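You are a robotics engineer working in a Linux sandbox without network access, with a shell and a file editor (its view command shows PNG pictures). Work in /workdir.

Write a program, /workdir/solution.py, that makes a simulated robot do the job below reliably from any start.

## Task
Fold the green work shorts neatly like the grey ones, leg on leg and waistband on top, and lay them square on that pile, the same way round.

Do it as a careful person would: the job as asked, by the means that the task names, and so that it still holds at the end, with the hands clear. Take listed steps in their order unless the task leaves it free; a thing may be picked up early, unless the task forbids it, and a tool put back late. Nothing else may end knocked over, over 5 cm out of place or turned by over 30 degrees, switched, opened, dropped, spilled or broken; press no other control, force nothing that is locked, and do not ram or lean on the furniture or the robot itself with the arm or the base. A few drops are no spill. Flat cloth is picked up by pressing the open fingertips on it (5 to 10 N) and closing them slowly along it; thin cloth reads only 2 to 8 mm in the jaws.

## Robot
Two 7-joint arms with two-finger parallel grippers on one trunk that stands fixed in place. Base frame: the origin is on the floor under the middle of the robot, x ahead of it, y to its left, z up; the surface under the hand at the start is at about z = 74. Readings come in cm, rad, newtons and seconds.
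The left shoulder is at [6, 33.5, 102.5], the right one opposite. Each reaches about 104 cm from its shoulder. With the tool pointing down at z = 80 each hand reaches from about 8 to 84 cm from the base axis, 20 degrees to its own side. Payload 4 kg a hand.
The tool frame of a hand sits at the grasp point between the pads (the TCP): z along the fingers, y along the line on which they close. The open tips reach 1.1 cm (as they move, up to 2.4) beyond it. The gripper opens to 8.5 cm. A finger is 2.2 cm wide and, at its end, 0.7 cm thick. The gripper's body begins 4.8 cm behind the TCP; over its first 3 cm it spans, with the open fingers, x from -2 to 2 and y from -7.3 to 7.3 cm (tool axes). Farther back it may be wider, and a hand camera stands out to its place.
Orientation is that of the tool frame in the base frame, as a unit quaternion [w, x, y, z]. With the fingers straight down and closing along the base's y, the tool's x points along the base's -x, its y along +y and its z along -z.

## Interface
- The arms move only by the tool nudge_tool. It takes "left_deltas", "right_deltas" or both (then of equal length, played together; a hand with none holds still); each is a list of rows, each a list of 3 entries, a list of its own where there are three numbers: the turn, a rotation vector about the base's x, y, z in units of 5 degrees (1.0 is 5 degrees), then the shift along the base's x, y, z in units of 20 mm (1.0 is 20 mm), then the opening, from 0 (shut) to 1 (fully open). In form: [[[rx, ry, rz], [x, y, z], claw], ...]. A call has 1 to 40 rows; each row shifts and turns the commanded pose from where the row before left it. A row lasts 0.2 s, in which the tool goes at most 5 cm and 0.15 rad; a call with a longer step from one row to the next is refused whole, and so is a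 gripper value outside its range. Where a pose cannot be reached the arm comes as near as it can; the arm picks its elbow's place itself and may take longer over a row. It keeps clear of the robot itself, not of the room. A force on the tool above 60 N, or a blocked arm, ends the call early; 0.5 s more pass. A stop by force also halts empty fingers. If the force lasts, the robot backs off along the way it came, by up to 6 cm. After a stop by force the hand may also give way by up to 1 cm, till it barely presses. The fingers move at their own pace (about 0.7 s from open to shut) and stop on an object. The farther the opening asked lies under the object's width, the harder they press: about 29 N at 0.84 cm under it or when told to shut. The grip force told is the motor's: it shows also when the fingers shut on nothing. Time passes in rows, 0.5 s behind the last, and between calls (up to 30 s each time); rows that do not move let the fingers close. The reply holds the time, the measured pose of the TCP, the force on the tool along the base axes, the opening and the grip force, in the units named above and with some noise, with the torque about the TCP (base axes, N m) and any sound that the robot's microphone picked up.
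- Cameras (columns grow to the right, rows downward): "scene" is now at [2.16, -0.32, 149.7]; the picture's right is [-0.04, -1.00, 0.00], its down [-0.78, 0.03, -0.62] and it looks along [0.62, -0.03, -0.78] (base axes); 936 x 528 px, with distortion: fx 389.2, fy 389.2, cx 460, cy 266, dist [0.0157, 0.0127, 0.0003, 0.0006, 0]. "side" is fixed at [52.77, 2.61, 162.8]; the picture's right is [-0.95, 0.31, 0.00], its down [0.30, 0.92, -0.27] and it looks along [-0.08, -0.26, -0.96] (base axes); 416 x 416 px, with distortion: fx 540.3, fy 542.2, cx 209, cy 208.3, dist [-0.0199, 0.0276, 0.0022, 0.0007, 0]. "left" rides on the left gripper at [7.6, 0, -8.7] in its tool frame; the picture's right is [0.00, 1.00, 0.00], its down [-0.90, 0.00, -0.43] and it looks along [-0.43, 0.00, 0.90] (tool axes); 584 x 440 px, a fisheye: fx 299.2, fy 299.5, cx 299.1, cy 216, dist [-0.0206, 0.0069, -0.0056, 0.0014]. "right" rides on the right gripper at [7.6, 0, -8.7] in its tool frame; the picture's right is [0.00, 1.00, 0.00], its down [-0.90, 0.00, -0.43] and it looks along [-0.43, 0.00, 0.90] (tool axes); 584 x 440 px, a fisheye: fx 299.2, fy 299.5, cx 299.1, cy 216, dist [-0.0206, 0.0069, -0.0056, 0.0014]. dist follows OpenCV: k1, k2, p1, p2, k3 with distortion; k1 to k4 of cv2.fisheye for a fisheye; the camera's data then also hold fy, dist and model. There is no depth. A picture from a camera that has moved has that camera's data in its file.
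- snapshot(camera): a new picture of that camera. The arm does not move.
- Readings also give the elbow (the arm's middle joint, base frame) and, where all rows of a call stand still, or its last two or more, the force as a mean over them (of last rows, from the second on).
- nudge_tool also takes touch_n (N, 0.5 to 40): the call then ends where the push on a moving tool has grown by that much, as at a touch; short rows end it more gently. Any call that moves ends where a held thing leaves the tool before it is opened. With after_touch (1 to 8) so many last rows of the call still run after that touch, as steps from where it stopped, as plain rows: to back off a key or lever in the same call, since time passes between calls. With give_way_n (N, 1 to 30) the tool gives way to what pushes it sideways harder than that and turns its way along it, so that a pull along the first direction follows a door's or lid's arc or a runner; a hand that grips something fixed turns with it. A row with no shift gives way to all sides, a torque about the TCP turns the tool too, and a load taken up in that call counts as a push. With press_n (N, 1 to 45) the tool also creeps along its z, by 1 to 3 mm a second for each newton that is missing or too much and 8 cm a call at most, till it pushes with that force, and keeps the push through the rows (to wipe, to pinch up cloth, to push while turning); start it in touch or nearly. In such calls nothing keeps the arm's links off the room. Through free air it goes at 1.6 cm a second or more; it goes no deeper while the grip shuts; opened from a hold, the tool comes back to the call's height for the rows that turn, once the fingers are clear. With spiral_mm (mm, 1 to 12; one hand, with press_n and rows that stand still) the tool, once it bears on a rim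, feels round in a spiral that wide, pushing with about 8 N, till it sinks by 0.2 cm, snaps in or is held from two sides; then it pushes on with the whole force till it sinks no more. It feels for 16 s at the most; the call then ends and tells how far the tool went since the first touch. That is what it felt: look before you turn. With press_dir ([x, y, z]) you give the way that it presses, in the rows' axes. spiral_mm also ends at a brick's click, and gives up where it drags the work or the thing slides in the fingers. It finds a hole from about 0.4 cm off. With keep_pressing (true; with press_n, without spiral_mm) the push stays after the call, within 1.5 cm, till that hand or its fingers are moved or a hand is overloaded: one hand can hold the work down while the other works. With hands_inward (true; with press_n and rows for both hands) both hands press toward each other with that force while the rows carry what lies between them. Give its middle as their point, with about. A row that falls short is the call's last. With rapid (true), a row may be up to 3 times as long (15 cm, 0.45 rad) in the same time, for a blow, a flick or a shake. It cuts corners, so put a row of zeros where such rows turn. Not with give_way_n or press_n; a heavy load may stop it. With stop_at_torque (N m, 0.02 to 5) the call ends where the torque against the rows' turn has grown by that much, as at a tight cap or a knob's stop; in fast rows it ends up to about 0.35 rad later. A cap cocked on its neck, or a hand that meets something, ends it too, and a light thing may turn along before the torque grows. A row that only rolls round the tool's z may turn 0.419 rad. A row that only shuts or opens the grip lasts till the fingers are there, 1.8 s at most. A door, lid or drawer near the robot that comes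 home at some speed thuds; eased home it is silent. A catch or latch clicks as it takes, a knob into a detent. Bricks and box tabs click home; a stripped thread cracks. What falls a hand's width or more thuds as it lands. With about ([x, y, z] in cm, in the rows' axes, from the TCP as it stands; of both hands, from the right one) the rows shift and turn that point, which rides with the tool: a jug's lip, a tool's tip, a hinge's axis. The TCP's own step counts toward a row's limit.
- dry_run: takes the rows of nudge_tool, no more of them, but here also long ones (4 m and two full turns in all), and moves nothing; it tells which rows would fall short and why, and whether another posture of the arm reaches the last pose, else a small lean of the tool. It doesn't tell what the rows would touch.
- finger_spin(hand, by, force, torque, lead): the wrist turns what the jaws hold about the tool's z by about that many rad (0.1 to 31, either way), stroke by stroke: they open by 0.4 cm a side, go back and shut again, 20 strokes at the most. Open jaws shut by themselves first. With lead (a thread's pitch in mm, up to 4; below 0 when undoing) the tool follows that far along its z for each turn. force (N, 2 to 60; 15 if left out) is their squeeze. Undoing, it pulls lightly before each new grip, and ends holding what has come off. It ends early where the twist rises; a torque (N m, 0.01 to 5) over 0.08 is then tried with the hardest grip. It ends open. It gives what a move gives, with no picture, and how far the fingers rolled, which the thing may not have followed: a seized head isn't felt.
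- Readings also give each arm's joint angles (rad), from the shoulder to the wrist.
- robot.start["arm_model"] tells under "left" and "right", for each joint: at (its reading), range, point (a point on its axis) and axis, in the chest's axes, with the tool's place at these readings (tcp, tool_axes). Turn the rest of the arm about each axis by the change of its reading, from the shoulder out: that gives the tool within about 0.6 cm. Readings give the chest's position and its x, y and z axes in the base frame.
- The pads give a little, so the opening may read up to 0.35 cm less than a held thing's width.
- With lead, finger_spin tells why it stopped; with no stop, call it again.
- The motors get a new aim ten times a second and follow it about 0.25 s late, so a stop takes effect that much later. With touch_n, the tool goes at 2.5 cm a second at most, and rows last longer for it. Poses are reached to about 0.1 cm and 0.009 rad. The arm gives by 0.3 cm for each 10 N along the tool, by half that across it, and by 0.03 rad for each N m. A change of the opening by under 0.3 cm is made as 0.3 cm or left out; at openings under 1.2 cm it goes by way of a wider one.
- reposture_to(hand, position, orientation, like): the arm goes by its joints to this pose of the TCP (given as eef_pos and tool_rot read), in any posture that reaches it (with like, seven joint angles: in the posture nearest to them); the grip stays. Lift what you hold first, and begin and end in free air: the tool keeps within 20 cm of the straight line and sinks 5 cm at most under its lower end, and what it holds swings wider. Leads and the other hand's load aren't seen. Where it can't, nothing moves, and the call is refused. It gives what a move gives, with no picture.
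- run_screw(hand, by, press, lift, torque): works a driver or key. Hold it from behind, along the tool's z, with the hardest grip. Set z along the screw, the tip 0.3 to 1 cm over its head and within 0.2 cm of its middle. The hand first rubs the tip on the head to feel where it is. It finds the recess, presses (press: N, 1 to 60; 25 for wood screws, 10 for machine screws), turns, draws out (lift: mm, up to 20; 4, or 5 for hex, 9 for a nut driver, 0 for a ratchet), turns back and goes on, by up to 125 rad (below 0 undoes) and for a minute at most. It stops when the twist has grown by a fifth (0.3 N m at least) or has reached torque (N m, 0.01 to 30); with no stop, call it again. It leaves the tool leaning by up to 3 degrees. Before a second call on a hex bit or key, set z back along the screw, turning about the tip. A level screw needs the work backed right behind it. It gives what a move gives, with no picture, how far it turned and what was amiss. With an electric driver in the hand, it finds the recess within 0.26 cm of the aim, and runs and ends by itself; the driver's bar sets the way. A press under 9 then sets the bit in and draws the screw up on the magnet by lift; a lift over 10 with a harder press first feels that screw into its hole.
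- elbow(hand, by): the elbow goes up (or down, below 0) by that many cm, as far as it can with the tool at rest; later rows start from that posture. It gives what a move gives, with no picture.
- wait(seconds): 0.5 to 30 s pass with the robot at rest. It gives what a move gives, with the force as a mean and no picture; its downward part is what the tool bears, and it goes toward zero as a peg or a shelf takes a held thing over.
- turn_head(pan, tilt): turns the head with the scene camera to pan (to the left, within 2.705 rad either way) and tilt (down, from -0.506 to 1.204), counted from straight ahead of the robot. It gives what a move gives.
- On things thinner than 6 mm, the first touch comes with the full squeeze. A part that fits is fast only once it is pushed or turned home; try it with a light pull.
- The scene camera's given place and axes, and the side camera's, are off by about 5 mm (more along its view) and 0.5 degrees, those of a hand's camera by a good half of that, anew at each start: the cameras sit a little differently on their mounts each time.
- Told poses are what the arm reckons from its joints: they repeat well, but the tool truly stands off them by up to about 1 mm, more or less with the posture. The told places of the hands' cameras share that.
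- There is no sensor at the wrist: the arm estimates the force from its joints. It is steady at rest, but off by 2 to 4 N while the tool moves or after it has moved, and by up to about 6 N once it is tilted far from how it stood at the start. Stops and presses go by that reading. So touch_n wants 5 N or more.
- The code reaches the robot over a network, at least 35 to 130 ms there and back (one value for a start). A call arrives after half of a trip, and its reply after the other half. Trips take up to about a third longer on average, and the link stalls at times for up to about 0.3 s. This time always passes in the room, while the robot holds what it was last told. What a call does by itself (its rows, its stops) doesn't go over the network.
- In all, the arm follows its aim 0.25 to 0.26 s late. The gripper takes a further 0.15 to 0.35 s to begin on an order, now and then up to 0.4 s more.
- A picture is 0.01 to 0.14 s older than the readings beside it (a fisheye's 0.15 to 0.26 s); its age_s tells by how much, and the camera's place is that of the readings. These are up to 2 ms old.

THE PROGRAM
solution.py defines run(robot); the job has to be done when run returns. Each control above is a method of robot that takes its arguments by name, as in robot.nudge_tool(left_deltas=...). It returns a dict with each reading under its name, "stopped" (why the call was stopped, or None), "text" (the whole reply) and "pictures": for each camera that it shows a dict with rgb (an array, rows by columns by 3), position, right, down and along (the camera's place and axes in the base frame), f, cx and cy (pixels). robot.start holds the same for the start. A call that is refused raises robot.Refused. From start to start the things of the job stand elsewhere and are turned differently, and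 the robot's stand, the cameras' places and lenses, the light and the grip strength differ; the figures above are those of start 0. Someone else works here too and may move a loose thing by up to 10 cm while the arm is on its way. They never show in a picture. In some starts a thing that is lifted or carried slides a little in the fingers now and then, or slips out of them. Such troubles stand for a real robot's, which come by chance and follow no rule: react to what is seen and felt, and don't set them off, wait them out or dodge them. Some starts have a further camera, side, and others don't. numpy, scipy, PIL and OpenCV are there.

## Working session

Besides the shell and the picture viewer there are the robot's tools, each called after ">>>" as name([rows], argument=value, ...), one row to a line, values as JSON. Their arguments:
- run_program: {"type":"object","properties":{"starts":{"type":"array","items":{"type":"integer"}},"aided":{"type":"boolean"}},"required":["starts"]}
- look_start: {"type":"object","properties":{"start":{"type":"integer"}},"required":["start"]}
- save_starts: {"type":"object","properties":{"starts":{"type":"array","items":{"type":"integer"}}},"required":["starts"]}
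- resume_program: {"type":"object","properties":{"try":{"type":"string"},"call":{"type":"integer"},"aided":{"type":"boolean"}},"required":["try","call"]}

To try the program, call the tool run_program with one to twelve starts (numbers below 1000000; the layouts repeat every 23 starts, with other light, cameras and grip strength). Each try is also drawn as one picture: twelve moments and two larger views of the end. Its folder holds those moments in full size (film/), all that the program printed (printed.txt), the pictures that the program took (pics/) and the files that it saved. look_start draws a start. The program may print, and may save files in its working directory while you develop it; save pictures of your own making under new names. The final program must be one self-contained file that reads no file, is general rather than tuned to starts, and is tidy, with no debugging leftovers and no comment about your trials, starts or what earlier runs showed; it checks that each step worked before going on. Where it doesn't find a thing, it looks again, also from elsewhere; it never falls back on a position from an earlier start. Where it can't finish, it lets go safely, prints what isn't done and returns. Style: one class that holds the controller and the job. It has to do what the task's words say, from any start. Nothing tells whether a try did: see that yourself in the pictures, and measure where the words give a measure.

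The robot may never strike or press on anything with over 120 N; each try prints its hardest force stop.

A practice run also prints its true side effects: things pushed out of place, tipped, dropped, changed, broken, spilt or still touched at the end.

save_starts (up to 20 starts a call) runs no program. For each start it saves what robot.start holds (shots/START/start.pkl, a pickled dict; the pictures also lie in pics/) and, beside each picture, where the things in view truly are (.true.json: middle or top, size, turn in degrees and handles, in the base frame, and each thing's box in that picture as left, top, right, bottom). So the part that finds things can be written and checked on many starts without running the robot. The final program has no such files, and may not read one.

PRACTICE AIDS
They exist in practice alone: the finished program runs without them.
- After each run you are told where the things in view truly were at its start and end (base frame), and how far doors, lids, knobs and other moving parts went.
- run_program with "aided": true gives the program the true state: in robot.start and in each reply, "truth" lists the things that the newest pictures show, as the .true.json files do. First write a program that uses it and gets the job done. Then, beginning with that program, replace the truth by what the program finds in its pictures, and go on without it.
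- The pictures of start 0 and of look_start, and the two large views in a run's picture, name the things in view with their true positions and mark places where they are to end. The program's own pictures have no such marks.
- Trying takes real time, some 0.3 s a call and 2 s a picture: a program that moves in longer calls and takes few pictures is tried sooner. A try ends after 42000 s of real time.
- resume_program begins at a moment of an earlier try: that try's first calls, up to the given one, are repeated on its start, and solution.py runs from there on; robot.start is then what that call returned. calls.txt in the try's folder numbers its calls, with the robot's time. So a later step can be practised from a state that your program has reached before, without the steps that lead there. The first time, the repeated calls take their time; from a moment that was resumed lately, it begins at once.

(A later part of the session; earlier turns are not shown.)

```bash
cd /workdir && cat dev/src/40_fold.py dev/src/90_job.py; cat dev/wrap.py dev/mk2.sh dev/lg.sh dev/ed.py
```

```text
    # ----------------------------------------------------------------- folding

    def lay_leg(self):
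        """Held by one side seam, the shorts hang open: swing the lower leg out and trail it on the
        table until it lies flat. Raising the hem first makes the waistband hang straight."""
        crease, (runway, far) = self.crease, self.runway(self.crease)
        self.carry([self.bar(self.work, 22, 0, 137, SEAM, 15)], back=80, rest=2)
        self.drape()
        self.carry([self.bar(runway, far - 1, 0, 138, SEAM, 2), self.bar(runway, far - 2, 0, 129, SEAM),
                    self.bar(runway, 0.7 * far, 0, 121, SEAM),
                    self.bar((self.out_of(runway, [18, 2]), crease[1] - 18), 0, 0, 106, SEAM, 4),
                    self.bar(crease, -9, 0, TABLE + 20, SEAM, 10)], back=80)

    def turn_over(self):
        """Change to the corners of the other leg, which lie flat and can be taken by their very tips."""
        self.lay_leg()
        return self.take_seam

    def take_seam(self):
        self.carry([self.bar(self.crease, -4, 0, TABLE + 4, SEAM - 2)], back=80)
        self.release(HANDS)
        self.pinch_tips({hand: (self.out_of(self.crease, CORNER[hand]), self.crease[1] - 135 * side) for hand, side in SIDE.items()},
                        opening=4.6, inside=1.2, reverse=30)
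        self.move({hand: self.raised(self.pose_now(hand), 4) for hand in HANDS})
        self.note("span", self.span())
        return self.lay_again if abs(self.span() - SEAM - 1) < 3 else self.stretch

    def lay_again(self):
        self.carry([self.bar((self.crease[0], self.crease[1] + 8), 14, 0, 100, SEAM, 8), self.bar(self.work, 20, 0, 122, SEAM, 12)], back=80)
        self.lay_leg()
        return self.fold_legs

    def leg_between(self, waist, hem):
        """The frame of a leg whose outer corners are at these points."""
        yaw = self.bearing(hem - waist) - self.bearing(LEG[6] - LEG[1])
        return self.out_of(((waist + hem) / 2, yaw), -(LEG[1] + LEG[6]) / 2), yaw

    def fold_legs(self):
        """Lay the held leg on the other, the waist corner first, so that the curved seam rolls out flat."""
        def go(left, right):
            self.move({hand: [self.holding(hand, self.spot(self.leg, down, out, TABLE + height), self.leg[1] - 90 + 45 * SIDE[hand])
                              for down, out, height in path] for hand, path in zip(HANDS, (left, right))}, pace=3)

        corners = {hand: self.out_of(self.crease, CORNER[hand]) for hand in HANDS}
        self.leg = self.leg_between(*corners.values())
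        go([(1.5, 0, 14), (1, 5, 13), (1, 9, 12)], [(45, 0, 25), (44.5, 8, 22), (44, 17, 18)])
        waist, hem = (self.tip_near(hand, corners[hand])[0] for hand in HANDS)
        self.note("close", self.into(self.crease, waist), self.into(self.crease, hem), np.linalg.norm(waist - hem))
        self.leg = self.leg_between(waist, hem)
        go([(1, 15.3, 6.5)] + [(1, 16.8, 1.6)] * 3, [(43.3, 25, 13), (39.5, 25.5, 11), (41, 27, 6), (44, 28, 1.6)])
        self.release(HANDS)
        return self.take_middle

    def take_middle(self):
        """Pinch both legs at each end of the line of the second fold; lifted there, they hang folded."""
        self.park()
        self.measure_pile(self.out_of(self.pile["frame"], [12, -13]))
        shape = self.inspect("right", "green", self.out_of(self.leg, [24, 14]), TABLE + 0.7, self.leg[1] + 90)
        self.leg, depths = self.fit_leg(shape, self.leg)
        self.note("half", shape["area"], *[np.array([depth.min(), depth.max()]) for depth in depths])
        self.opening.update(left=5.5, right=5.5)
        down = self.pile["length"] - 0.6
        poses = {hand: self.touch_pose(hand, self.out_of(self.leg, [down, out]), self.leg[1] + 90, 5.5, 1.0, give=give, preferred=lean)
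                 for hand, out, give, lean in (("left", 2.2, 45, 22), ("right", 25.4, 20, 0))}
        self.travel({hand: self.raised(pose, 8) for hand, pose in poses.items()})
        self.shut_on_cloth(poses, 8.0)
        self.held = {hand: self.leg[1] + 90 * SIDE[hand] - pose[3] for hand, pose in poses.items()}
        self.check_hold()
        return self.lay_on_pile

    def lay_on_pile(self):
        """Carry the folded shorts over and trail them onto the pile, waistband first."""
        def ridge(frame, ahead, height):
            return self.bar(frame, ahead, -span / 2, height, span)

        span, leans, pile = self.span(), {"left": 22, "right": 8}, self.pile["frame"]
        start, end = (self.pose_now("left")[:2], self.leg[1] + 180), (self.out_of(pile, [2.5, -2.2]), pile[1])
        swing = next((swing for swing in range(0, 70, 3) if self.in_reach("left", self.spot((end[0], end[1] + swing), 27, 0, 104), 75)), 70)
        runway = (end[0], end[1] + swing)
        self.note("swing", swing)
        over = self.out_of(runway, [27, 0])
        self.carry([ridge(start, 0, 80), ridge(start, 0, 104)]
                   + [ridge((start[0] + share * (over - start[0]), start[1] + share * self.wrap(runway[1] - start[1])), 0, 108)
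                      for share in (0.33, 0.67, 1)], leans=leans, pace=3.5, rest=3)
        cells = self.silhouette()
        self.note("parcel", cells[:, 0].max(), len(cells) / 4)
        self.carry([ridge(runway, 27, 103), ridge(runway, 17.5, 95), ridge((end[0], end[1] + swing / 2), 6, 87)], leans=leans, pace=3)
        self.look("left"), self.look("right")
        self.carry([ridge(end, 0, PILE + 2.3)], leans=leans, pace=3)
        self.release(HANDS)
        return self.check_pile

    def check_pile(self):
        """Measure how the shorts lie on the pile."""
        pile = self.pile["frame"]
        self.park()
        self.opening["right"] = JAW
        parcel = self.measure_parcel(self.inspect("right", "green", self.out_of(pile, [13, -14]), PILE + 1.4, pile[1]), pile[1])
        self.note("final", self.into(pile, parcel["frame"][0]), parcel["frame"][1] - pile[1], parcel["length"], parcel["width"], parcel["skew"])
        self.park()
        return None

    # --------------------------------------------------------------------- job

    def note(self, *values):
        pass

    def do(self, step):
        return step()

    def recover(self):
        """Go on from whatever the hands still hold."""
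        if self.crease is None:
            return self.survey
        empty = [hand for hand in HANDS if hand not in self.held]
        if empty:
            self.release(empty)
        return self.take_lowest if self.held else self.take_corner

    def run(self):
        step, setbacks = self.survey, 0
        while step and setbacks < 12 and self.changes < 30:
            try:
                step = self.do(step)
            except RuntimeError as trouble:
                print(f"Setback: {trouble}.")
                step, setbacks = self.recover, setbacks + 1
        if step:
            print("Not done: the green shorts don't lie neatly folded on the pile.")
        for last in ([self.put_down] if self.held else []) + [lambda: self.release(HANDS), self.park]:
            try:
                last()
            except RuntimeError as trouble:
                print(f"While letting go: {trouble}.")


def run(robot):
    ShortsFolder(robot).run()

# ======== dev wrapper
import pickle,time,json,os,glob,traceback
_LOG=open('log.txt','a')
def P(*a): print(*a,file=_LOG,flush=True)
class Spy:
    def __init__(s,r,n=0): s.r=r; s.n=n; s.start=r.start; s.Refused=r.Refused; s.t0=time.time(); s.truth={}; s.k=0; s.tag=''; s.clock=0; s.owner=None
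    def __getattr__(s,name):
        def f(**k):
            r=getattr(s.r,name)(**k); s.n+=1
            for t in r.get('truth') or []:
                if t['name']=='green shorts': s.truth=t
            if name=='snapshot':
                s.k+=1; cam=k['camera']; pickle.dump(dict(r['pictures'][cam],truth=s.truth,reading={a:b for a,b in s.owner.reading.items() if a not in('pictures','truth')}),open(f'p{s.k:02d}_{cam}_{s.tag}.pkl','wb'))
                P(f'  {s.n} snap p{s.k:02d} {cam}',s.truth.get('own_corners',''),s.truth.get('top_z',''))
            else:
                s.clock=r['clock']; w=[l[:200] for l in r['text'].split('\n') if 'reach' in l or 'heard' in l or 'sound' in l or 'left the' in l or 'short' in l and 'shorts' not in l]
                o=s.owner; wall=''
                if o.table is not None:
                    d=o.into(o.table,r['right_elbow'])[1]+o.table_width
                    if d<12: wall=f'ELBOW {d:.0f}'
                for h in HANDS:
                    j=r[h+'_joint angles']
                    if j[1]<0.1 or max(abs(j[0]),abs(j[2]),abs(j[4]),abs(j[6]))>2.95 or abs(j[5])>1.98: wall+=f' J{h[0]}{np.round(j,1).tolist()}'.replace(', ',',')
                P(f"  {s.n} t={r['clock']:.0f}/{time.time()-s.t0:.0f}",'P' if 'press_n' in k else '',*[f"{h[0]} {np.round(r[h+'_eef_pos'],1).tolist()} F{np.round(r[h+'_wrist_force']).astype(int).tolist()} g{r[h+'_finger_gap']}" for h in HANDS if h+'_deltas' in k],(r['stopped'] or '')[:150],*w,wall)
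            return r
        return f
class Dev(ShortsFolder):
    def note(s,*v): P('   #',*[np.round(x,1).tolist() if isinstance(x,(float,np.ndarray,np.floating)) else x for x in v])
    def do(s,step):
        name=step.__name__; sp=s.robot; sp.tag=name; P(f'== {name} at call {sp.n} t={sp.clock:.0f}')
        pickle.dump((name,{k:v for k,v in s.__dict__.items() if k!='robot' and not callable(v)}|{'reading':{k:v for k,v in s.reading.items() if k!='pictures'}}),open(f'ck{sp.n}.pkl','wb'))
        if name in CFG.get('stop',[]) and sp.n>CFG.get('call',-1) or sp.clock>CFG.get('until',1e9): raise SystemExit
        try: return step()
        except RuntimeError as e:
            P('!! FAIL',e); s.fails=getattr(s,'fails',0)+1
            if s.fails>CFG.get('fails',0):
                sp.snapshot(camera='scene'); raise SystemExit
            raise
def run(robot):
    sp=Spy(robot,CFG.get('call',0)); d=Dev(sp); sp.owner=d
    try:
        if 'try' in CFG:
            name,st=pickle.load(open(f"/workdir/runs/{CFG['try']}/ck{CFG['call']}.pkl",'rb')); d.__dict__.update(st); d.fails=0
            d.survey=getattr(d,CFG.get('step',name))
        d.run()
    except SystemExit: pass
    except Exception: P(traceback.format_exc()); raise
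    P('END')
#!/bin/bash
# mk2.sh 'python dict or list of dicts (cycled per run)' [extra.py]
cd /workdir; cat dev/src/*.py > dev/core.py; cat dev/core.py dev/wrap.py > solution.py; echo 0 > dev/cnt
cat >> solution.py <<F
CFG=${1:-dict()}
if isinstance(CFG,list):
    _k=int(open('/workdir/dev/cnt').read()); open('/workdir/dev/cnt','w').write(str(_k+1)); CFG=CFG[_k%len(CFG)]
F
[ -n "$2" ] && cat $2 >> solution.py; python -m py_compile solution.py
#!/bin/bash
# brief logs of a run: lg.sh 034 [starts]
r=$1; shift; ds=""; if [ $# -eq 0 ]; then ds=$(ls -d runs/${r}_*); else for s in $@; do ds="$ds runs/${r}_start$s"; done; fi
for d in $ds; do echo "#### $d"; python - $d/log.txt <<'P'
import sys,re
L=open(sys.argv[1]).read().split('\n'); out=''
for i,l in enumerate(L):
    if l.startswith('=='): out+='\n'+l.replace(' at call','')[3:]+':'
    elif l.startswith('   #'): out+=' |'+l[4:].replace(', ',',')
    elif l.startswith('!!') or 'Error' in l or 'File' in l or l=='END': out+='\n   '+l
    elif ' P ' in l and ' P ' not in L[min(i+1,len(L)-1)]: out+=' g='+'/'.join(re.findall(r'g([\d.]+)',l))
    if re.match(r'  \d+ t=',l):
        t=re.sub(r'^  \d+ t=\S+ ','',re.sub(r'.*g[\d.]+ ','',l)).strip()
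        if t and 'changed by as much' not in t: out+=' <'+l.split()[0]+' '+t[:130]+'>'
print(out[1:])
P
done
def sub(f,a,b):
    f='/workdir/dev/src/'+{'h':'00_head','m':'10_motion','s':'20_sight','p':'30_spread','f':'40_fold','j':'90_job'}[f]+'.py'
    s=open(f).read(); assert s.count(a)==1,(f,a,s.count(a)); open(f,'w').write(s.replace(a,b))
def method(f,name,text):
    """replace a whole method"""
    import re
    f='/workdir/dev/src/'+{'h':'00_head','m':'10_motion','s':'20_sight','p':'30_spread','f':'40_fold','j':'90_job'}[f]+'.py'
    s=open(f).read(); a=s.index(f'    def {name}('); m=re.search(r'\n(    def |    @|    # ---|\ndef )',s[a:]); b=a+m.start()+1 if m else len(s)
    open(f,'w').write(s[:a]+(text.strip('\n')+'\n\n' if text else '')+s[b:])
```

```bash
cd /workdir && bash dev/mk2.sh "dict(fails=3,until=420)" && time python dev/mock.py 2>&1 | tail -40; cat dev/top.py dev/raw.py dev/crop.py dev/sil.py dev/grips.py
```

```text
0 t=136 check_pile [12, -34, 6, 53] [0] take_lowest.r.far=73 take_middle.r.far=73
1 t=136 check_pile [15, -35, 12, 54] [0] take_corner.l.far=73
2 t=138 check_pile [20, -36, 20, 52] [3] turn_over.r.steep=87 lay_again.r.steep=88
3 t=136 check_pile [12, -34, 6, 56] [0] take_corner.l.far=73 take_lowest.r.far=73
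4 t=136 check_pile [23, -34, 6, 58] [0] take_lowest.r.far=74 stretch.l.steep=87
5 t=135 check_pile [7, -32, 0, 51] [0] stretch.l.steep=94
6 t=134 check_pile [9, -33, 2, 51] [0] turn_over.r.steep=86 lay_again.r.steep=86
7 t=136 check_pile [12, -34, 6, 56] [0] take_corner.l.far=73 take_lowest.r.far=73
8 t=138 check_pile [13, -34, 20, 43] [36]
9 t=137 check_pile [13, -34, 6, 58] [0]
10 t=138 check_pile [11, -34, 6, 52] [9] take_middle.r.far=73
11 t=136 check_pile [21, -34, 6, 57] [0]
12 t=136 check_pile [11, -33, 4, 56] [0] take_corner.l.far=73 take_lowest.r.far=73 take_middle.r.far=73
13 t=135 check_pile [19, -34, 6, 57] [0] take_middle.r.far=73
14 t=137 check_pile [22, -35, 14, 54] [0] take_apex.r.far=73 turn_over.r.steep=89 lay_again.r.steep=89
15 t=134 check_pile [14, -34, 6, 55] [0]
16 t=136 check_pile [23, -33, 2, 59] [0] take_corner.l.steep=85 take_lowest.l.steep=87 stretch.l.steep=90 turn_over.l.steep=86 turn_over.r.steep=87 lay_again.r.steep=88 lay_again.l.steep=86
17 t=133 check_pile [13, -34, 6, 53] [0] turn_over.r.steep=85 lay_again.r.steep=85
18 t=135 check_pile [10, -33, 0, 54] [0] take_lowest.l.steep=84 stretch.l.steep=96 turn_over.l.steep=85 lay_again.l.steep=85 take_middle.l.steep=85
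19 t=136 check_pile [14, -36, 20, 46] [18] take_middle.l.far=73
20 t=136 check_pile [15, -36, 20, 49] [12] take_seam.r.far=73
21 t=135 check_pile [14, -35, 18, 47] [12] turn_over.r.steep=84 lay_again.r.steep=85
22 t=137 check_pile [15, -35, 18, 49] [18] survey.r.steep=103
import sys,pickle,glob; sys.path.insert(0,'/workdir/dev')
import os; os.path.exists("/workdir/out/a.png") and os.remove("/workdir/out/a.png")
from geo import *
# top.py cols res x0 x1 y0 y1 files(pkl)...   prefix 'r:' = raw picture
cols=int(sys.argv[1]); res=float(sys.argv[2]); x0,x1,y0,y1=map(float,sys.argv[3:7]); ims=[]
H,W=len(np.arange(x1,x0,-res)),len(np.arange(y1,y0,-res))
for f in sys.argv[7:]:
    raw=f.startswith('r:'); f=f[2:] if raw else f
    g=sorted(glob.glob(f))
    if not g: ims.append(np.zeros((H,W,3),np.uint8)); continue
    f=g[-1]; p=pickle.load(open(f,'rb')); t=p.get('truth') or {}
    if raw:
        im=p['rgb'][:,:,::-1].copy()
        if 'own_corners' in t:
            for k,u in enumerate(project(p,t['own_corners'])): cv2.circle(im,tuple(np.int32(u)),4,(0,0,255) if k<2 else (255,0,0),1)
        h,w=im.shape[:2]; ww=min(w,int(h*W/H)); im=cv2.resize(im[:,(w-ww)//2:(w+ww)//2],(W,H),interpolation=cv2.INTER_AREA)
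    else:
        im=ortho(p,x0,x1,y0,y1,74.5,res)[:,:,::-1].copy()
        for k,c in enumerate(t.get('own_corners',[])): cv2.circle(im,(int((y1-c[1])/res),int((x1-c[0])/res)),4,(0,0,255) if k<2 else (255,0,0),1)
    im=np.clip(im*(150/max(60,np.percentile(im,75))),0,255).astype(np.uint8)
    cv2.putText(im,f.replace('runs/','').replace('.pkl','').replace('start',''),(3,12),0,.42,(0,0,255),1); ims.append(im)
while len(ims)%cols: ims.append(ims[0]*0)
cv2.imwrite('/workdir/out/a.png',np.vstack([np.hstack(ims[i:i+cols]) for i in range(0,len(ims),cols)]))
"""raw.py cols scale files"""
import sys,pickle,glob; sys.path.insert(0,'/workdir/dev')
from geo import *
cols=int(sys.argv[1]); s=float(sys.argv[2]); ims=[]
for g in sys.argv[3:]:
  for f in sorted(glob.glob(g))[-1:]:
    p=pickle.load(open(f,'rb')); im=p['rgb'][:,:,::-1].copy()
    for k,q in enumerate(project(p,(p.get('truth') or {}).get('own_corners',np.zeros((0,3))))): cv2.circle(im,tuple(np.int32(q)),3,(0,0,255) if k<2 else (255,0,0),1)
    im=im[:290,72:512] if im.shape[1]==584 else im[120:410,250:690]
    im=cv2.resize(im,None,fx=s,fy=s,interpolation=cv2.INTER_CUBIC if s>1 else cv2.INTER_AREA); im=np.clip(im*(200/max(60,np.percentile(im,80))),0,255).astype(np.uint8)
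    cv2.putText(im,f[5:-4].replace('start',''),(3,12),0,.42,(0,0,255),1); ims.append(im)
while len(ims)%cols: ims.append(ims[0]*0)
cv2.imwrite('/workdir/out/a.png',np.vstack([np.hstack(ims[i:i+cols]) for i in range(0,len(ims),cols)]))
"""crop.py cols files: crops of the region round both hands"""
import sys,pickle,glob; sys.path.insert(0,'/workdir/dev')
from geo import *
cols=int(sys.argv[1]); ims=[]; W=1560//cols; H=W*3//4
for g in sys.argv[2:]:
  for f in sorted(glob.glob(g)):
    p=pickle.load(open(f,'rb')); r=p['reading']; u=project(p,[r['left_eef_pos'],r['right_eef_pos']]); c=u.mean(0); w=max(np.linalg.norm(u[0]-u[1])*1.35,120)
    s=W/w; M=np.float32([[s,0,W/2-s*c[0]],[0,s,H*.25-s*c[1]]]); im=cv2.warpAffine(p['rgb'][:,:,::-1].copy(),M,(W,H))
    im=np.clip(255*(im/255.)**.7,0,255).astype(np.uint8)
    for k,q in enumerate(project(p,(p.get('truth') or {}).get('own_corners',np.zeros((0,3))))): cv2.circle(im,tuple(np.int32(M@[*q,1])),4,(0,0,255) if k<2 else (255,0,0),1)
    cv2.putText(im,f[5:-4].replace('start',''),(3,12),0,.42,(0,0,255),1); ims.append(im)
while len(ims)%cols: ims.append(ims[0]*0)
cv2.imwrite('/workdir/out/a.png',np.vstack([np.hstack(ims[i:i+cols]) for i in range(0,len(ims),cols)]))
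import sys,pickle,glob; sys.path.insert(0,'/workdir/dev')
import os; os.path.exists("/workdir/out/a.png") and os.remove("/workdir/out/a.png")
from core import *
class R: start=pickle.load(open("/workdir/shots/0/start.pkl","rb"))
ims=[]
for f in [g for a in sys.argv[1:] for g in sorted(glob.glob(a))]:
    p=pickle.load(open(f,'rb')); s=ShortsFolder(R); s.reading=p['reading']; s.heading={'left':0,'right':0}
    tips=np.array([s.pose_now(h)[:3] for h in HANDS]); m=tips.mean(0); ac=s.bearing(tips[0]-tips[1])
    down,aside=np.meshgrid(np.arange(-8,62,.35),np.arange(36,-36,-.35),indexing='ij'); pts=m+np.dstack([aside[...,None]*s.unit(ac),-down])
    im=s.sample(p,p['rgb'],pts)[:,:,::-1]; im=np.clip(im*(150/max(60,np.percentile(im,75))),0,255).astype(np.uint8).copy()
    k,_=s.largest(s.sample(p,s.colours(p)['green'],pts)>.5); k=k>0
    mid=k&(abs(aside)<4); sag=down[mid].min() if mid.any() else 99
    cv2.putText(im,f.replace('runs/','').replace('start','')[:11]+f' s{s.span():.0f} g{sag:.0f} a{k.sum()*.1225:.0f}',(2,10),0,.38,(0,0,255),1); ims.append(im)
cols=min(7,len(ims)) if len(ims)<=7 or len(ims)>14 else (len(ims)+1)//2
while len(ims)%cols: ims.append(ims[0]*0)
cv2.imwrite('/workdir/out/a.png',np.vstack([np.hstack(ims[i:i+cols]) for i in range(0,len(ims),cols)]))
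import pickle,glob,sys,numpy as np
from scipy.spatial.transform import Rotation as R
for f in sorted(sum([glob.glob(g) for g in sys.argv[1:]],[])):
    p=pickle.load(open(f,'rb')); t=p.get('truth') or {}; r=p.get('reading')
    if 'own_corners' not in t or not r: continue
    C=np.array(t['own_corners']); s=f[5:-4].replace('start','').replace('_scene','')
    for h in('left','right'):
        q=r[h+'_tool_rot']; M=R.from_quat([*q[1:],q[0]]); tip=np.array(r[h+'_eef_pos'])+M.apply([0,0,2.4])
        d=np.linalg.norm(C-tip,axis=1); k=d.argmin()
        s+=f"  {h[0]}:{'HHWW'[k]}{k} d={d[k]:.1f} tool={np.round(M.inv().apply(C[k]-tip),1).tolist()} g={r[h+'_finger_gap']}"
    print(s)
real	0m11.828s
user	0m11.833s
sys	0m0.222s
```

>>> run_program(starts=[8,5,22,16], aided=true)

```text
start 8: the program ran to its end; ended at 51 s after 37 calls; force stops 0; side effects: ws shorts is still touched; picture: runs/060_start8/film.png
truly, at the start (base frame, cm): green shorts middle [58.7, -36.0, 77.3], its own corners (two of the hem, then the upper outer ends) [[54.4, -33.7, 74.1], [51.7, -45.2, 74.1], [61.8, -49.5, 74.4], [68.3, -35.9, 74.3]], the middle of its top edge [58.6, -43.9, 74.1], 19% lying open; notched end middle [51.7, 8.8, 82.5], turned -99.0 degrees; plain end middle [52.5, 13.5, 82.5], turned -99.0 degrees; sample box middle [70.0, 6.2, 82.6], turned -99.0 degrees
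truly, at the end (base frame, cm): green shorts middle [33.6, -51.2, 127.4], its own corners (two of the hem, then the upper outer ends) [[29.5, -48.4, 102.3], [36.5, -60.0, 122.2], [31.5, -53.1, 114.6], [34.8, -53.2, 139.7]], the middle of its top edge [42.4, -53.2, 121.3], 12% lying open; folded grey shorts middle [43.5, -81.0, 76.4], turned -98.0 degrees; folded grey shorts middle [41.4, -82.2, 74.8], turned -101.0 degrees
Setback: a move fell 62 cm short (None).
Setback: a move fell 62 cm short (None).
Setback: a move fell 62 cm short (None).

start 5: the program ran to its end; ended at 212 s after 120 calls; force stops 0; side effects: ws shorts is still touched; picture: runs/060_start5/film.png
truly, at the start (base frame, cm): green shorts middle [62.2, 38.5, 77.3], its own corners (two of the hem, then the upper outer ends) [[57.3, 37.9, 74.1], [61.6, 27.0, 74.1], [72.4, 29.2, 74.4], [70.0, 44.1, 74.3]], the middle of its top edge [66.6, 31.9, 74.1], 18% lying open; notched end middle [35.9, 70.8, 82.5], turned -57.0 degrees; plain end middle [33.3, 74.8, 82.5], turned -57.0 degrees; sample box middle [51.3, 81.1, 82.6], turned -57.0 degrees; plywood back middle [24.8, 90.9, 81.1], turned -57.0 degrees
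truly, at the end (base frame, cm): green shorts middle [19.6, 30.4, 52.9], its own corners (two of the hem, then the upper outer ends) [[13.2, 33.2, 39.1], [28.3, 36.2, 19.6], [20.8, 35.0, 49.9], [19.0, 32.9, 83.5]], the middle of its top edge [18.5, 34.4, 65.6], 10% lying open; folded grey shorts middle [89.6, -1.6, 76.4], turned -56.0 degrees; folded grey shorts middle [88.9, -3.9, 74.8], turned -59.0 degrees
Setback: the left hand has no cloth.
Setback: the shorts are not in sight.
Setback: the shorts are not in sight.

start 22: the program ran to its end; ended at 402 s after 206 calls; force stops 0; side effects: ws shorts is still touched; picture: runs/060_start22/film.png
truly, at the start (base frame, cm): green shorts middle [54.2, -21.9, 77.3], its own corners (two of the hem, then the upper outer ends) [[50.0, -19.4, 74.1], [46.7, -30.7, 74.1], [56.6, -35.5, 74.4], [63.9, -22.2, 74.3]], the middle of its top edge [53.8, -29.8, 74.1], 19% lying open; notched end middle [46.3, 18.1, 82.5], turned -93.0 degrees; sample box middle [64.8, 17.6, 82.6], turned -93.0 degrees; plain end middle [46.5, 22.9, 82.5], turned -93.0 degrees
truly, at the end (base frame, cm): green shorts middle [63.0, -61.1, 95.8], its own corners (two of the hem, then the upper outer ends) [[61.7, -50.0, 74.2], [63.6, -62.4, 135.1], [56.6, -71.9, 92.8], [65.0, -59.7, 74.7]], the middle of its top edge [53.8, -64.7, 82.7], 13% lying open
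Setback: a move fell 4 cm short (None).
Setback: the left hand has no cloth.
Setback: a move fell 3 cm short (None).

start 16: the program ran to its end; ended at 179 s after 94 calls; force stops 0; side effects: none; picture: runs/060_start16/film.png
truly, at the start (base frame, cm): green shorts middle [46.4, 11.0, 77.3], its own corners (two of the hem, then the upper outer ends) [[41.6, 10.5, 74.1], [45.6, -0.6, 74.1], [56.4, 1.3, 74.4], [54.5, 16.3, 74.3]], the middle of its top edge [50.7, 4.3, 74.1], 19% lying open; sample box middle [55.3, 51.8, 82.6], turned -90.0 degrees; notched end middle [36.8, 51.4, 82.5], turned -90.0 degrees; plain end middle [36.8, 56.2, 82.5], turned -90.0 degrees; folded grey shorts middle [42.9, -38.6, 76.4], turned -89.0 degrees; folded grey shorts middle [41.0, -40.1, 74.8], turned -91.0 degrees
truly, at the end (base frame, cm): green shorts middle [45.3, -30.0, 78.4], its own corners (two of the hem, then the upper outer ends) [[54.8, -21.2, 74.1], [47.7, -49.2, 77.4], [56.9, -41.6, 78.4], [59.5, -19.4, 74.2]], the middle of its top edge [57.1, -23.7, 81.6], 33% lying open; folded grey shorts middle [42.9, -38.6, 76.4], turned -89.0 degrees; folded grey shorts middle [41.0, -40.1, 74.8], turned -91.0 degrees; sample box middle [55.3, 51.8, 82.6], turned -90.0 degrees
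```

```bash
cd /workdir && bash dev/lg.sh 060
```

```text
#### runs/060_start16
survey 0 t=0: | work [23.0,-33.0] 2.0 59.0 pile [10.5,-60.1] 1.3
take_corner 5 t=9: | tip [55.9,17.7] [55.1,17.5] -156.0 g=0.28
take_lowest 16 t=24: | hang left 32 65.5 <20 Jl[0.2,0.0,0.0,1.6,-0.0,1.4,-2.2]> <21 Jl[0.2,0.0,0.0,1.6,-0.0,1.4,-2.2]> <23 Jl[0.2,0.0,0.0,1.6,-0.0,1.4,-2.2]> | tip [55.9,-8.5] [56.7,-8.9] 119.0 <25 Jl[0.2,0.0,0.0,1.6,-0.0,1.4,-2.2]> <26 Jl[0.2,0.0,0.0,1.6,-0.0,1.4,-2.2]> <27 Jl[0.2,0.0,0.0,1.6,-0.0,1.4,-2.2]> g=0.76 <28 Jl[0.2,0.0,0.0,1.6,-0.0,1.4,-2.2]>
stretch 28 t=45: <29 Jl[0.2,0.0,0.0,1.5,-0.0,1.6,-2.2]> | drape 43.0 15.0 52.5 31.0 1352.5 | drape 56.0 8.5 47.0 26.5 1546.8
take_apex 34 t=53: | tip [73.7,15.9] [73.7,15.9] -173.3 g=0.48
stretch 44 t=71: | drape 43.0 0.0 52.0 18.5 1476.8
turn_over 48 t=78: <49 Jl[0.1,0.1,-0.1,1.1,-0.0,1.4,-0.4] Jr[0.5,0.0,0.2,0.8,-0.0,1.4,-0.5]> | drape 43.5 0.5 47.5 67.0 1695.5
take_seam 51 t=89: | tip [55.7,27.0] [52.5,26.2] -128.6 [71.2,-16.5] [67.4,-18.9] 138.7 | tip [67.4,-18.9] [67.4,-18.9] 138.7 g=0.36/0.28 | span 45.7
lay_again 63 t=110: <64 Jr[0.4,0.1,0.1,1.1,-0.0,1.4,-0.5]> <65 Jl[0.1,0.1,-0.1,1.1,-0.0,1.4,-0.4] Jr[0.4,0.0,0.1,0.8,-0.0,1.4,-0.5]> | drape 44.0 0.5 47.0 61.5 1789.8
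fold_legs 67 t=123: | close [16.8,23.9] [28.8,-20.2] 45.7
take_middle 72 t=131: | half 1157.4 [0.0,1.5] [0.7,1.4] [-0.1,0.3] [-0.3,0.2] [-0.7,0.6] [-0.2,0.7] [-0.4,1.2] [-0.1,0.6] [-0.5,0.8] g=0.76/0.4
lay_on_pile 81 t=152: | swing 0 | parcel 43.5 851.5
check_pile 89 t=168: | final [-1.4,1.6] 7.3 28.9 29.4 -11.6
   END
#### runs/060_start22
survey 0 t=0: | work [15.0,-35.1] 18.0 49.0 pile [11.3,-60.2] 1.4
take_corner 5 t=9: | tip [65.5,-22.2] [65.3,-21.8] 165.7 g=0.4
take_lowest 16 t=29: | hang left 10.5 65.5 | tip [46.4,-41.3] [46.0,-41.3] 109.3 g=0.28
stretch 28 t=52: | drape 43.0 11.5 47.0 27.0 1284.2 | drape 55.9 8.0 45.5 22.5 1377.8
take_apex 34 t=62: | tip [84.0,-22.9] [83.2,-17.9] -154.7 | tip [83.2,-17.9] [82.6,-18.1] -153.5 g=0.4
stretch 46 t=86: | drape 42.9 -1.5 52.0 21.0 1585.8
turn_over 50 t=93: | drape 44.0 -1.0 46.0 63.0 1725.8
take_seam 53 t=103: | tip [49.3,-4.9] [48.5,-5.1] -114.1 [73.9,-44.0] [74.1,-44.6] 146.8 g=0.47/0.2 | span 45.2
lay_again 63 t=117: | drape 44.0 -0.5 45.0 63.0 1747.0
fold_legs 67 t=130: | close [15.9,23.2] [28.4,-22.7] 47.5
take_middle 72 t=139: | half 1180.4 [0.2,1.6] [0.1,1.1] [0.6,1.1] [-0.7,0.2] [-0.6,0.6] [0.5,1.1] [0.4,1.0] [-0.8,1.1] [-0.1,0.6] <78 left hand out of reach, approached as far as the arm can: row 12 (row 12: the arm would meet the other arm; short by 3.7 cm and 0.> <79 left hand out of reach, approached as far as the arm can: row 1 (row 1: the arm would meet the other arm; short by 1.7 cm and 0.03>
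   !! FAIL a move fell 4 cm short (None)
recover 79 t=154:
take_corner 80 t=156: | tip [50.1,-52.8] [49.7,-52.2] 56.4 g=0.2
take_lowest 91 t=174: | hang left 10.5 50.5 | tip [54.2,-45.7] [52.2,-45.3] 53.7 g=0.33
stretch 103 t=199: | drape 42.9 7.0 42.5 26.0 1264.2 | drape 54.8 1.0 34.0 16.0 1155.2
take_apex 109 t=208: <110 stopped in row 21 (left hand): the held thing left the tool; the commanded pose is now the measured one stopped in row 21 (left ha>
   !! FAIL the left hand has no cloth
recover 110 t=213:
take_lowest 111 t=214: | hang right 32 73.0 | tip [64.8,-17.9] [63.6,-17.9] -103.4 g=0.33
stretch 124 t=241: | drape 43.0 13.0 46.5 21.0 1192.0 | drape 56.1 9.5 43.5 18.5 1232.2
take_apex 130 t=252: | tip [83.8,-20.7] [82.8,-17.9] -157.8 g=0.4
stretch 140 t=271: | drape 42.3 -1.5 46.0 20.0 1708.2
turn_over 144 t=278: | drape 43.4 -2.0 44.5 62.0 1722.5
take_seam 147 t=288: | tip [49.3,-4.9] [50.9,-8.7] -126.7 [73.9,-44.0] [72.3,-50.2] 155.4 | tip [50.9,-8.7] [50.5,-8.9] -127.8 [72.3,-50.2] [72.1,-50.2] 150.4 g=0.45/0.28 | span 45.1
lay_again 160 t=310: | drape 44.0 0.0 47.0 66.0 1828.5
fold_legs 164 t=322: | close [15.8,23.6] [27.8,-19.2] 44.5
take_middle 169 t=330: | half 1098.3 [-0.4,1.2] [-0.3,0.5] [-0.4,-0.2] [-0.7,-0.3] [-0.9,0.2] [-0.1,0.2] [-1.3,2.6] [-2.0,-1.0] [-0.6,0.4] <175 left hand out of reach, approached as far as the arm can: row 12 (row 12: the arm would meet the other arm; short by 3.0 cm and 0.> <176 left hand out of reach, approached as far as the arm can: row 1 (row 1: the arm would meet the other arm; short by 1.5 cm and 0.03>
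   !! FAIL a move fell 3 cm short (None)
recover 176 t=346:
take_corner 177 t=348: | tip [51.7,-48.3] [52.3,-49.1] 73.3 g=0.68
take_lowest 188 t=368: | hang left 10.5 52.0 | tip [42.0,-37.1] [40.4,-36.7] 52.3 g=0.68
stretch 200 t=392: | drape 43.0 6.5 46.0 31.0 1426.2 <205 stopped in row 7 (left hand): the held thing left the tool; the commanded pose is now the measured one stopped in row 7 (left hand>
   !! FAIL the left hand has no cloth
   END
#### runs/060_start5
survey 0 t=0: | work [7.0,-31.0] 0.0 52.0 pile [13.0,-58.0] -0.1
take_corner 5 t=11: | tip [70.9,45.4] [70.7,45.2] -151.2 g=0.47
take_lowest 16 t=31: | hang left 22.2 63.0 | tip [82.5,21.5] [82.3,23.1] 168.2 g=0.4
stretch 28 t=53: | drape 43.2 13.0 47.0 27.5 1310.5 | drape 56.0 8.0 45.5 22.5 1432.2
take_apex 34 t=64: <35 stopped in row 22 (left hand): the held thing left the tool; the commanded pose is now the measured one stopped in row 22 (left ha>
   !! FAIL the left hand has no cloth
recover 35 t=70:
take_lowest 36 t=71: | hang right 13.5 74.5 | tip [47.9,43.9] [46.3,44.7] -64.8 g=0.43
stretch 49 t=96: | drape 43.0 14.0 48.0 28.0 1293.8 | drape 55.9 9.0 45.0 24.0 1463.8
take_apex 55 t=106:
   !! FAIL the shorts are not in sight
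recover 63 t=117:
take_lowest 64 t=118: | hang left 22.2 59.0 | tip [84.9,17.5] [82.9,18.7] 146.1 g=0.32
stretch 77 t=143: | drape 43.2 14.0 46.0 25.5 1267.8 | drape 56.0 8.0 44.0 20.5 1433.5
take_apex 83 t=154:
   !! FAIL the shorts are not in sight
recover 91 t=165:
take_lowest 92 t=166: | hang left 22.2 57.5 | tip [85.7,22.7] [84.7,24.5] 147.8 g=0.36
stretch 105 t=192: | drape 43.0 14.0 46.0 23.5 1273.5 | drape 56.0 7.0 46.0 19.5 1439.5
take_apex 111 t=201:
   !! FAIL the shorts are not in sight
   END
#### runs/060_start8
survey 0 t=0: | work [13.0,-34.4] 20.0 43.0 pile [10.7,-60.7] 0.6
take_corner 5 t=10: | tip [70.2,-35.5] [70.0,-35.7] 171.2 g=0.68
take_lowest 16 t=27: | hang left -2.5 43.0 <20 left hand out of reach, approached as far as the arm can: row 2 (row 2: the arm would meet the other arm; short by 2.1 cm and 0.05> <21 left hand out of reach, approached as far as the arm can: row 1 (row 1: the arm would meet the other arm; short by 1.1 cm and 0.03>
   !! FAIL a move fell 62 cm short (None)
recover 21 t=37:
take_lowest 22 t=38: | hang left -2.5 43.0 <25 left hand out of reach, approached as far as the arm can: row 2 (row 2: the arm would meet the other arm; short by 1.5 cm and 0.03> <26 left hand out of reach, approached as far as the arm can: row 1 (row 1: the arm would meet the other arm; short by 2.4 cm and 0.05>
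   !! FAIL a move fell 62 cm short (None)
recover 26 t=42:
take_lowest 27 t=43: | hang left -2.5 42.5 <30 left hand out of reach, approached as far as the arm can: row 2 (row 2: the arm would meet the other arm; short by 1.8 cm and 0.03> <31 left hand out of reach, approached as far as the arm can: row 1 (row 1: the arm would meet the other arm; short by 0.9 cm and 0.01>
   !! FAIL a move fell 62 cm short (None)
recover 31 t=47:
take_lowest 32 t=47: | hang left -2.5 42.5 <35 left hand out of reach, approached as far as the arm can: row 2 (row 2: the arm would meet the other arm; short by 1.8 cm and 0.03> <36 left hand out of reach, approached as far as the arm can: row 1 (row 1: the arm would meet the other arm; short by 0.8 cm and 0.01>
   !! FAIL a move fell 62 cm short (None)
   END
```

```bash
cd /workdir && ls runs/060_start16/*.pkl | grep -v ck | xargs -n1 basename | tr '\n' ' '; sed -n '/== take_middle/,$p' runs/060_start16/log.txt | cut -c1-220; python dev/raw.py 3 1.15 'runs/060_start16/p2[0-9]_right_take_middle.pkl' 'runs/060_start16/p*_scene_lay_on_pile.pkl' 'runs/060_start16/p*_left_lay_on_pile.pkl' 'runs/060_start16/p*_right_lay_on_pile.pkl' 'runs/060_start16/p*_check_pile.pkl' 'runs/060_start8/p0*_scene_take_lowest.pkl'
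```

```text
p01_scene_survey.pkl p02_right_survey.pkl p03_scene_take_corner.pkl p04_left_take_corner.pkl p05_left_take_corner.pkl p06_scene_take_lowest.pkl p07_scene_take_lowest.pkl p08_right_take_lowest.pkl p09_scene_stretch.pkl p10_scene_stretch.pkl p11_scene_take_apex.pkl p12_right_take_apex.pkl p13_scene_stretch.pkl p14_scene_turn_over.pkl p15_left_take_seam.pkl p16_right_take_seam.pkl p17_right_take_seam.pkl p18_scene_lay_again.pkl p19_left_fold_legs.pkl p20_right_fold_legs.pkl p21_right_take_middle.pkl p22_right_take_middle.pkl p23_scene_lay_on_pile.pkl p24_left_lay_on_pile.pkl p25_right_lay_on_pile.pkl == take_middle at call 72 t=131
  73 t=134/1769  l [35.0, 46.6, 102.4] F[0, 1, 1] g5.04 r [35.1, -39.6, 102.3] F[0, -1, 0] g5.04  
  74 t=136/1771  r [43.0, -36.5, 105.5] F[-1, 1, 0] g8.52  
  75 snap p21 right [[72.2, -14.9, 75.3], [70.9, -16.4, 77.0], [55.9, 28.6, 76.7], [57.0, 27.7, 74.5]] 77.7
  76 t=139/1778  r [50.6, 2.3, 102.8] F[-1, 0, 1] g8.52  
  77 snap p22 right [[72.2, -14.9, 75.3], [70.9, -16.4, 77.0], [55.9, 28.6, 76.7], [57.0, 27.7, 74.5]] 77.7
   # half 1157.4 [0.0, 1.5] [0.7, 1.4] [-0.1, 0.3] [-0.3, 0.2] [-0.7, 0.6] [-0.2, 0.7] [-0.4, 1.2] [-0.1, 0.6] [-0.5, 0.8]
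  78 t=143/1786  l [42.0, 0.5, 85.4] F[1, 1, -1] g5.56 r [65.8, 3.4, 85.0] F[-1, -1, 1] g5.52  
  79 t=145/1816  l [41.9, 0.3, 77.2] F[1, 1, 1] g5.56 r [65.9, 3.3, 77.0] F[-2, 1, 2] g5.52  
  80 t=146/1849 P l [41.9, 0.2, 76.8] F[1, 1, 3] g5.56 r [65.9, 3.3, 76.5] F[-1, 1, 4] g5.56  
  81 t=152/2090 P l [41.9, 0.3, 76.9] F[2, 3, 8] g0.76 r [65.9, 3.5, 76.8] F[-2, 2, 8] g0.4  
== lay_on_pile at call 81 t=152
   # swing 0
  82 t=159/2324  l [57.9, -24.3, 109.6] F[1, 1, 0] g0.6 r [58.8, -48.7, 109.7] F[-2, 1, 0] g0.36  
  83 t=161/2366   
  84 snap p23 scene [[54.8, -21.2, 74.9], [53.1, -46.9, 88.6], [64.3, -41.1, 83.3], [58.9, -19.9, 76.0]] 109.5
   # parcel 43.5 851.5
  85 t=164/2440  l [37.4, -24.9, 89.4] F[2, 0, 1] g0.52 r [37.9, -48.9, 89.3] F[0, 3, 1] g0.36  
  86 snap p24 left [[54.8, -21.1, 74.4], [47.7, -49.2, 77.3], [59.8, -42.7, 77.0], [59.2, -19.8, 74.2]] 89.1
  87 snap p25 right [[54.8, -21.1, 74.4], [47.7, -49.2, 77.3], [59.7, -42.7, 77.1], [59.2, -19.8, 74.2]] 89.1
  88 t=166/2487  l [31.3, -25.0, 81.8] F[4, 0, 2] g0.56 r [32.1, -48.9, 81.9] F[0, 0, 2] g0.36  
  89 t=168/2525  l [31.3, -25.0, 81.8] F[0, 2, 1] g5.0 r [32.0, -48.9, 81.9] F[0, -1, 2] g5.0  
== check_pile at call 89 t=168
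  90 t=173/2549  l [34.9, 46.6, 102.2] F[0, 0, 2] g5.0 r [35.1, -39.7, 102.4] F[0, 0, -1] g5.0  
  91 t=175/2553  r [42.6, -37.6, 106.9] F[-1, 0, 0] g8.52  
  92 snap p26 right [[54.8, -21.2, 74.1], [47.7, -49.2, 77.4], [56.9, -41.6, 78.4], [59.5, -19.4, 74.2]] 82.2
   # final [-1.4, 1.6] 7.3 28.9 29.4 -11.6
  93 t=177/2555  r [35.0, -39.7, 102.3] F[-1, 2, 1] g8.52  
  94 t=179/2558  l [34.8, 46.7, 102.2] F[1, 0, 1] g5.0 r [35.0, -39.6, 102.3] F[-1, 2, 1] g5.04  
END
```

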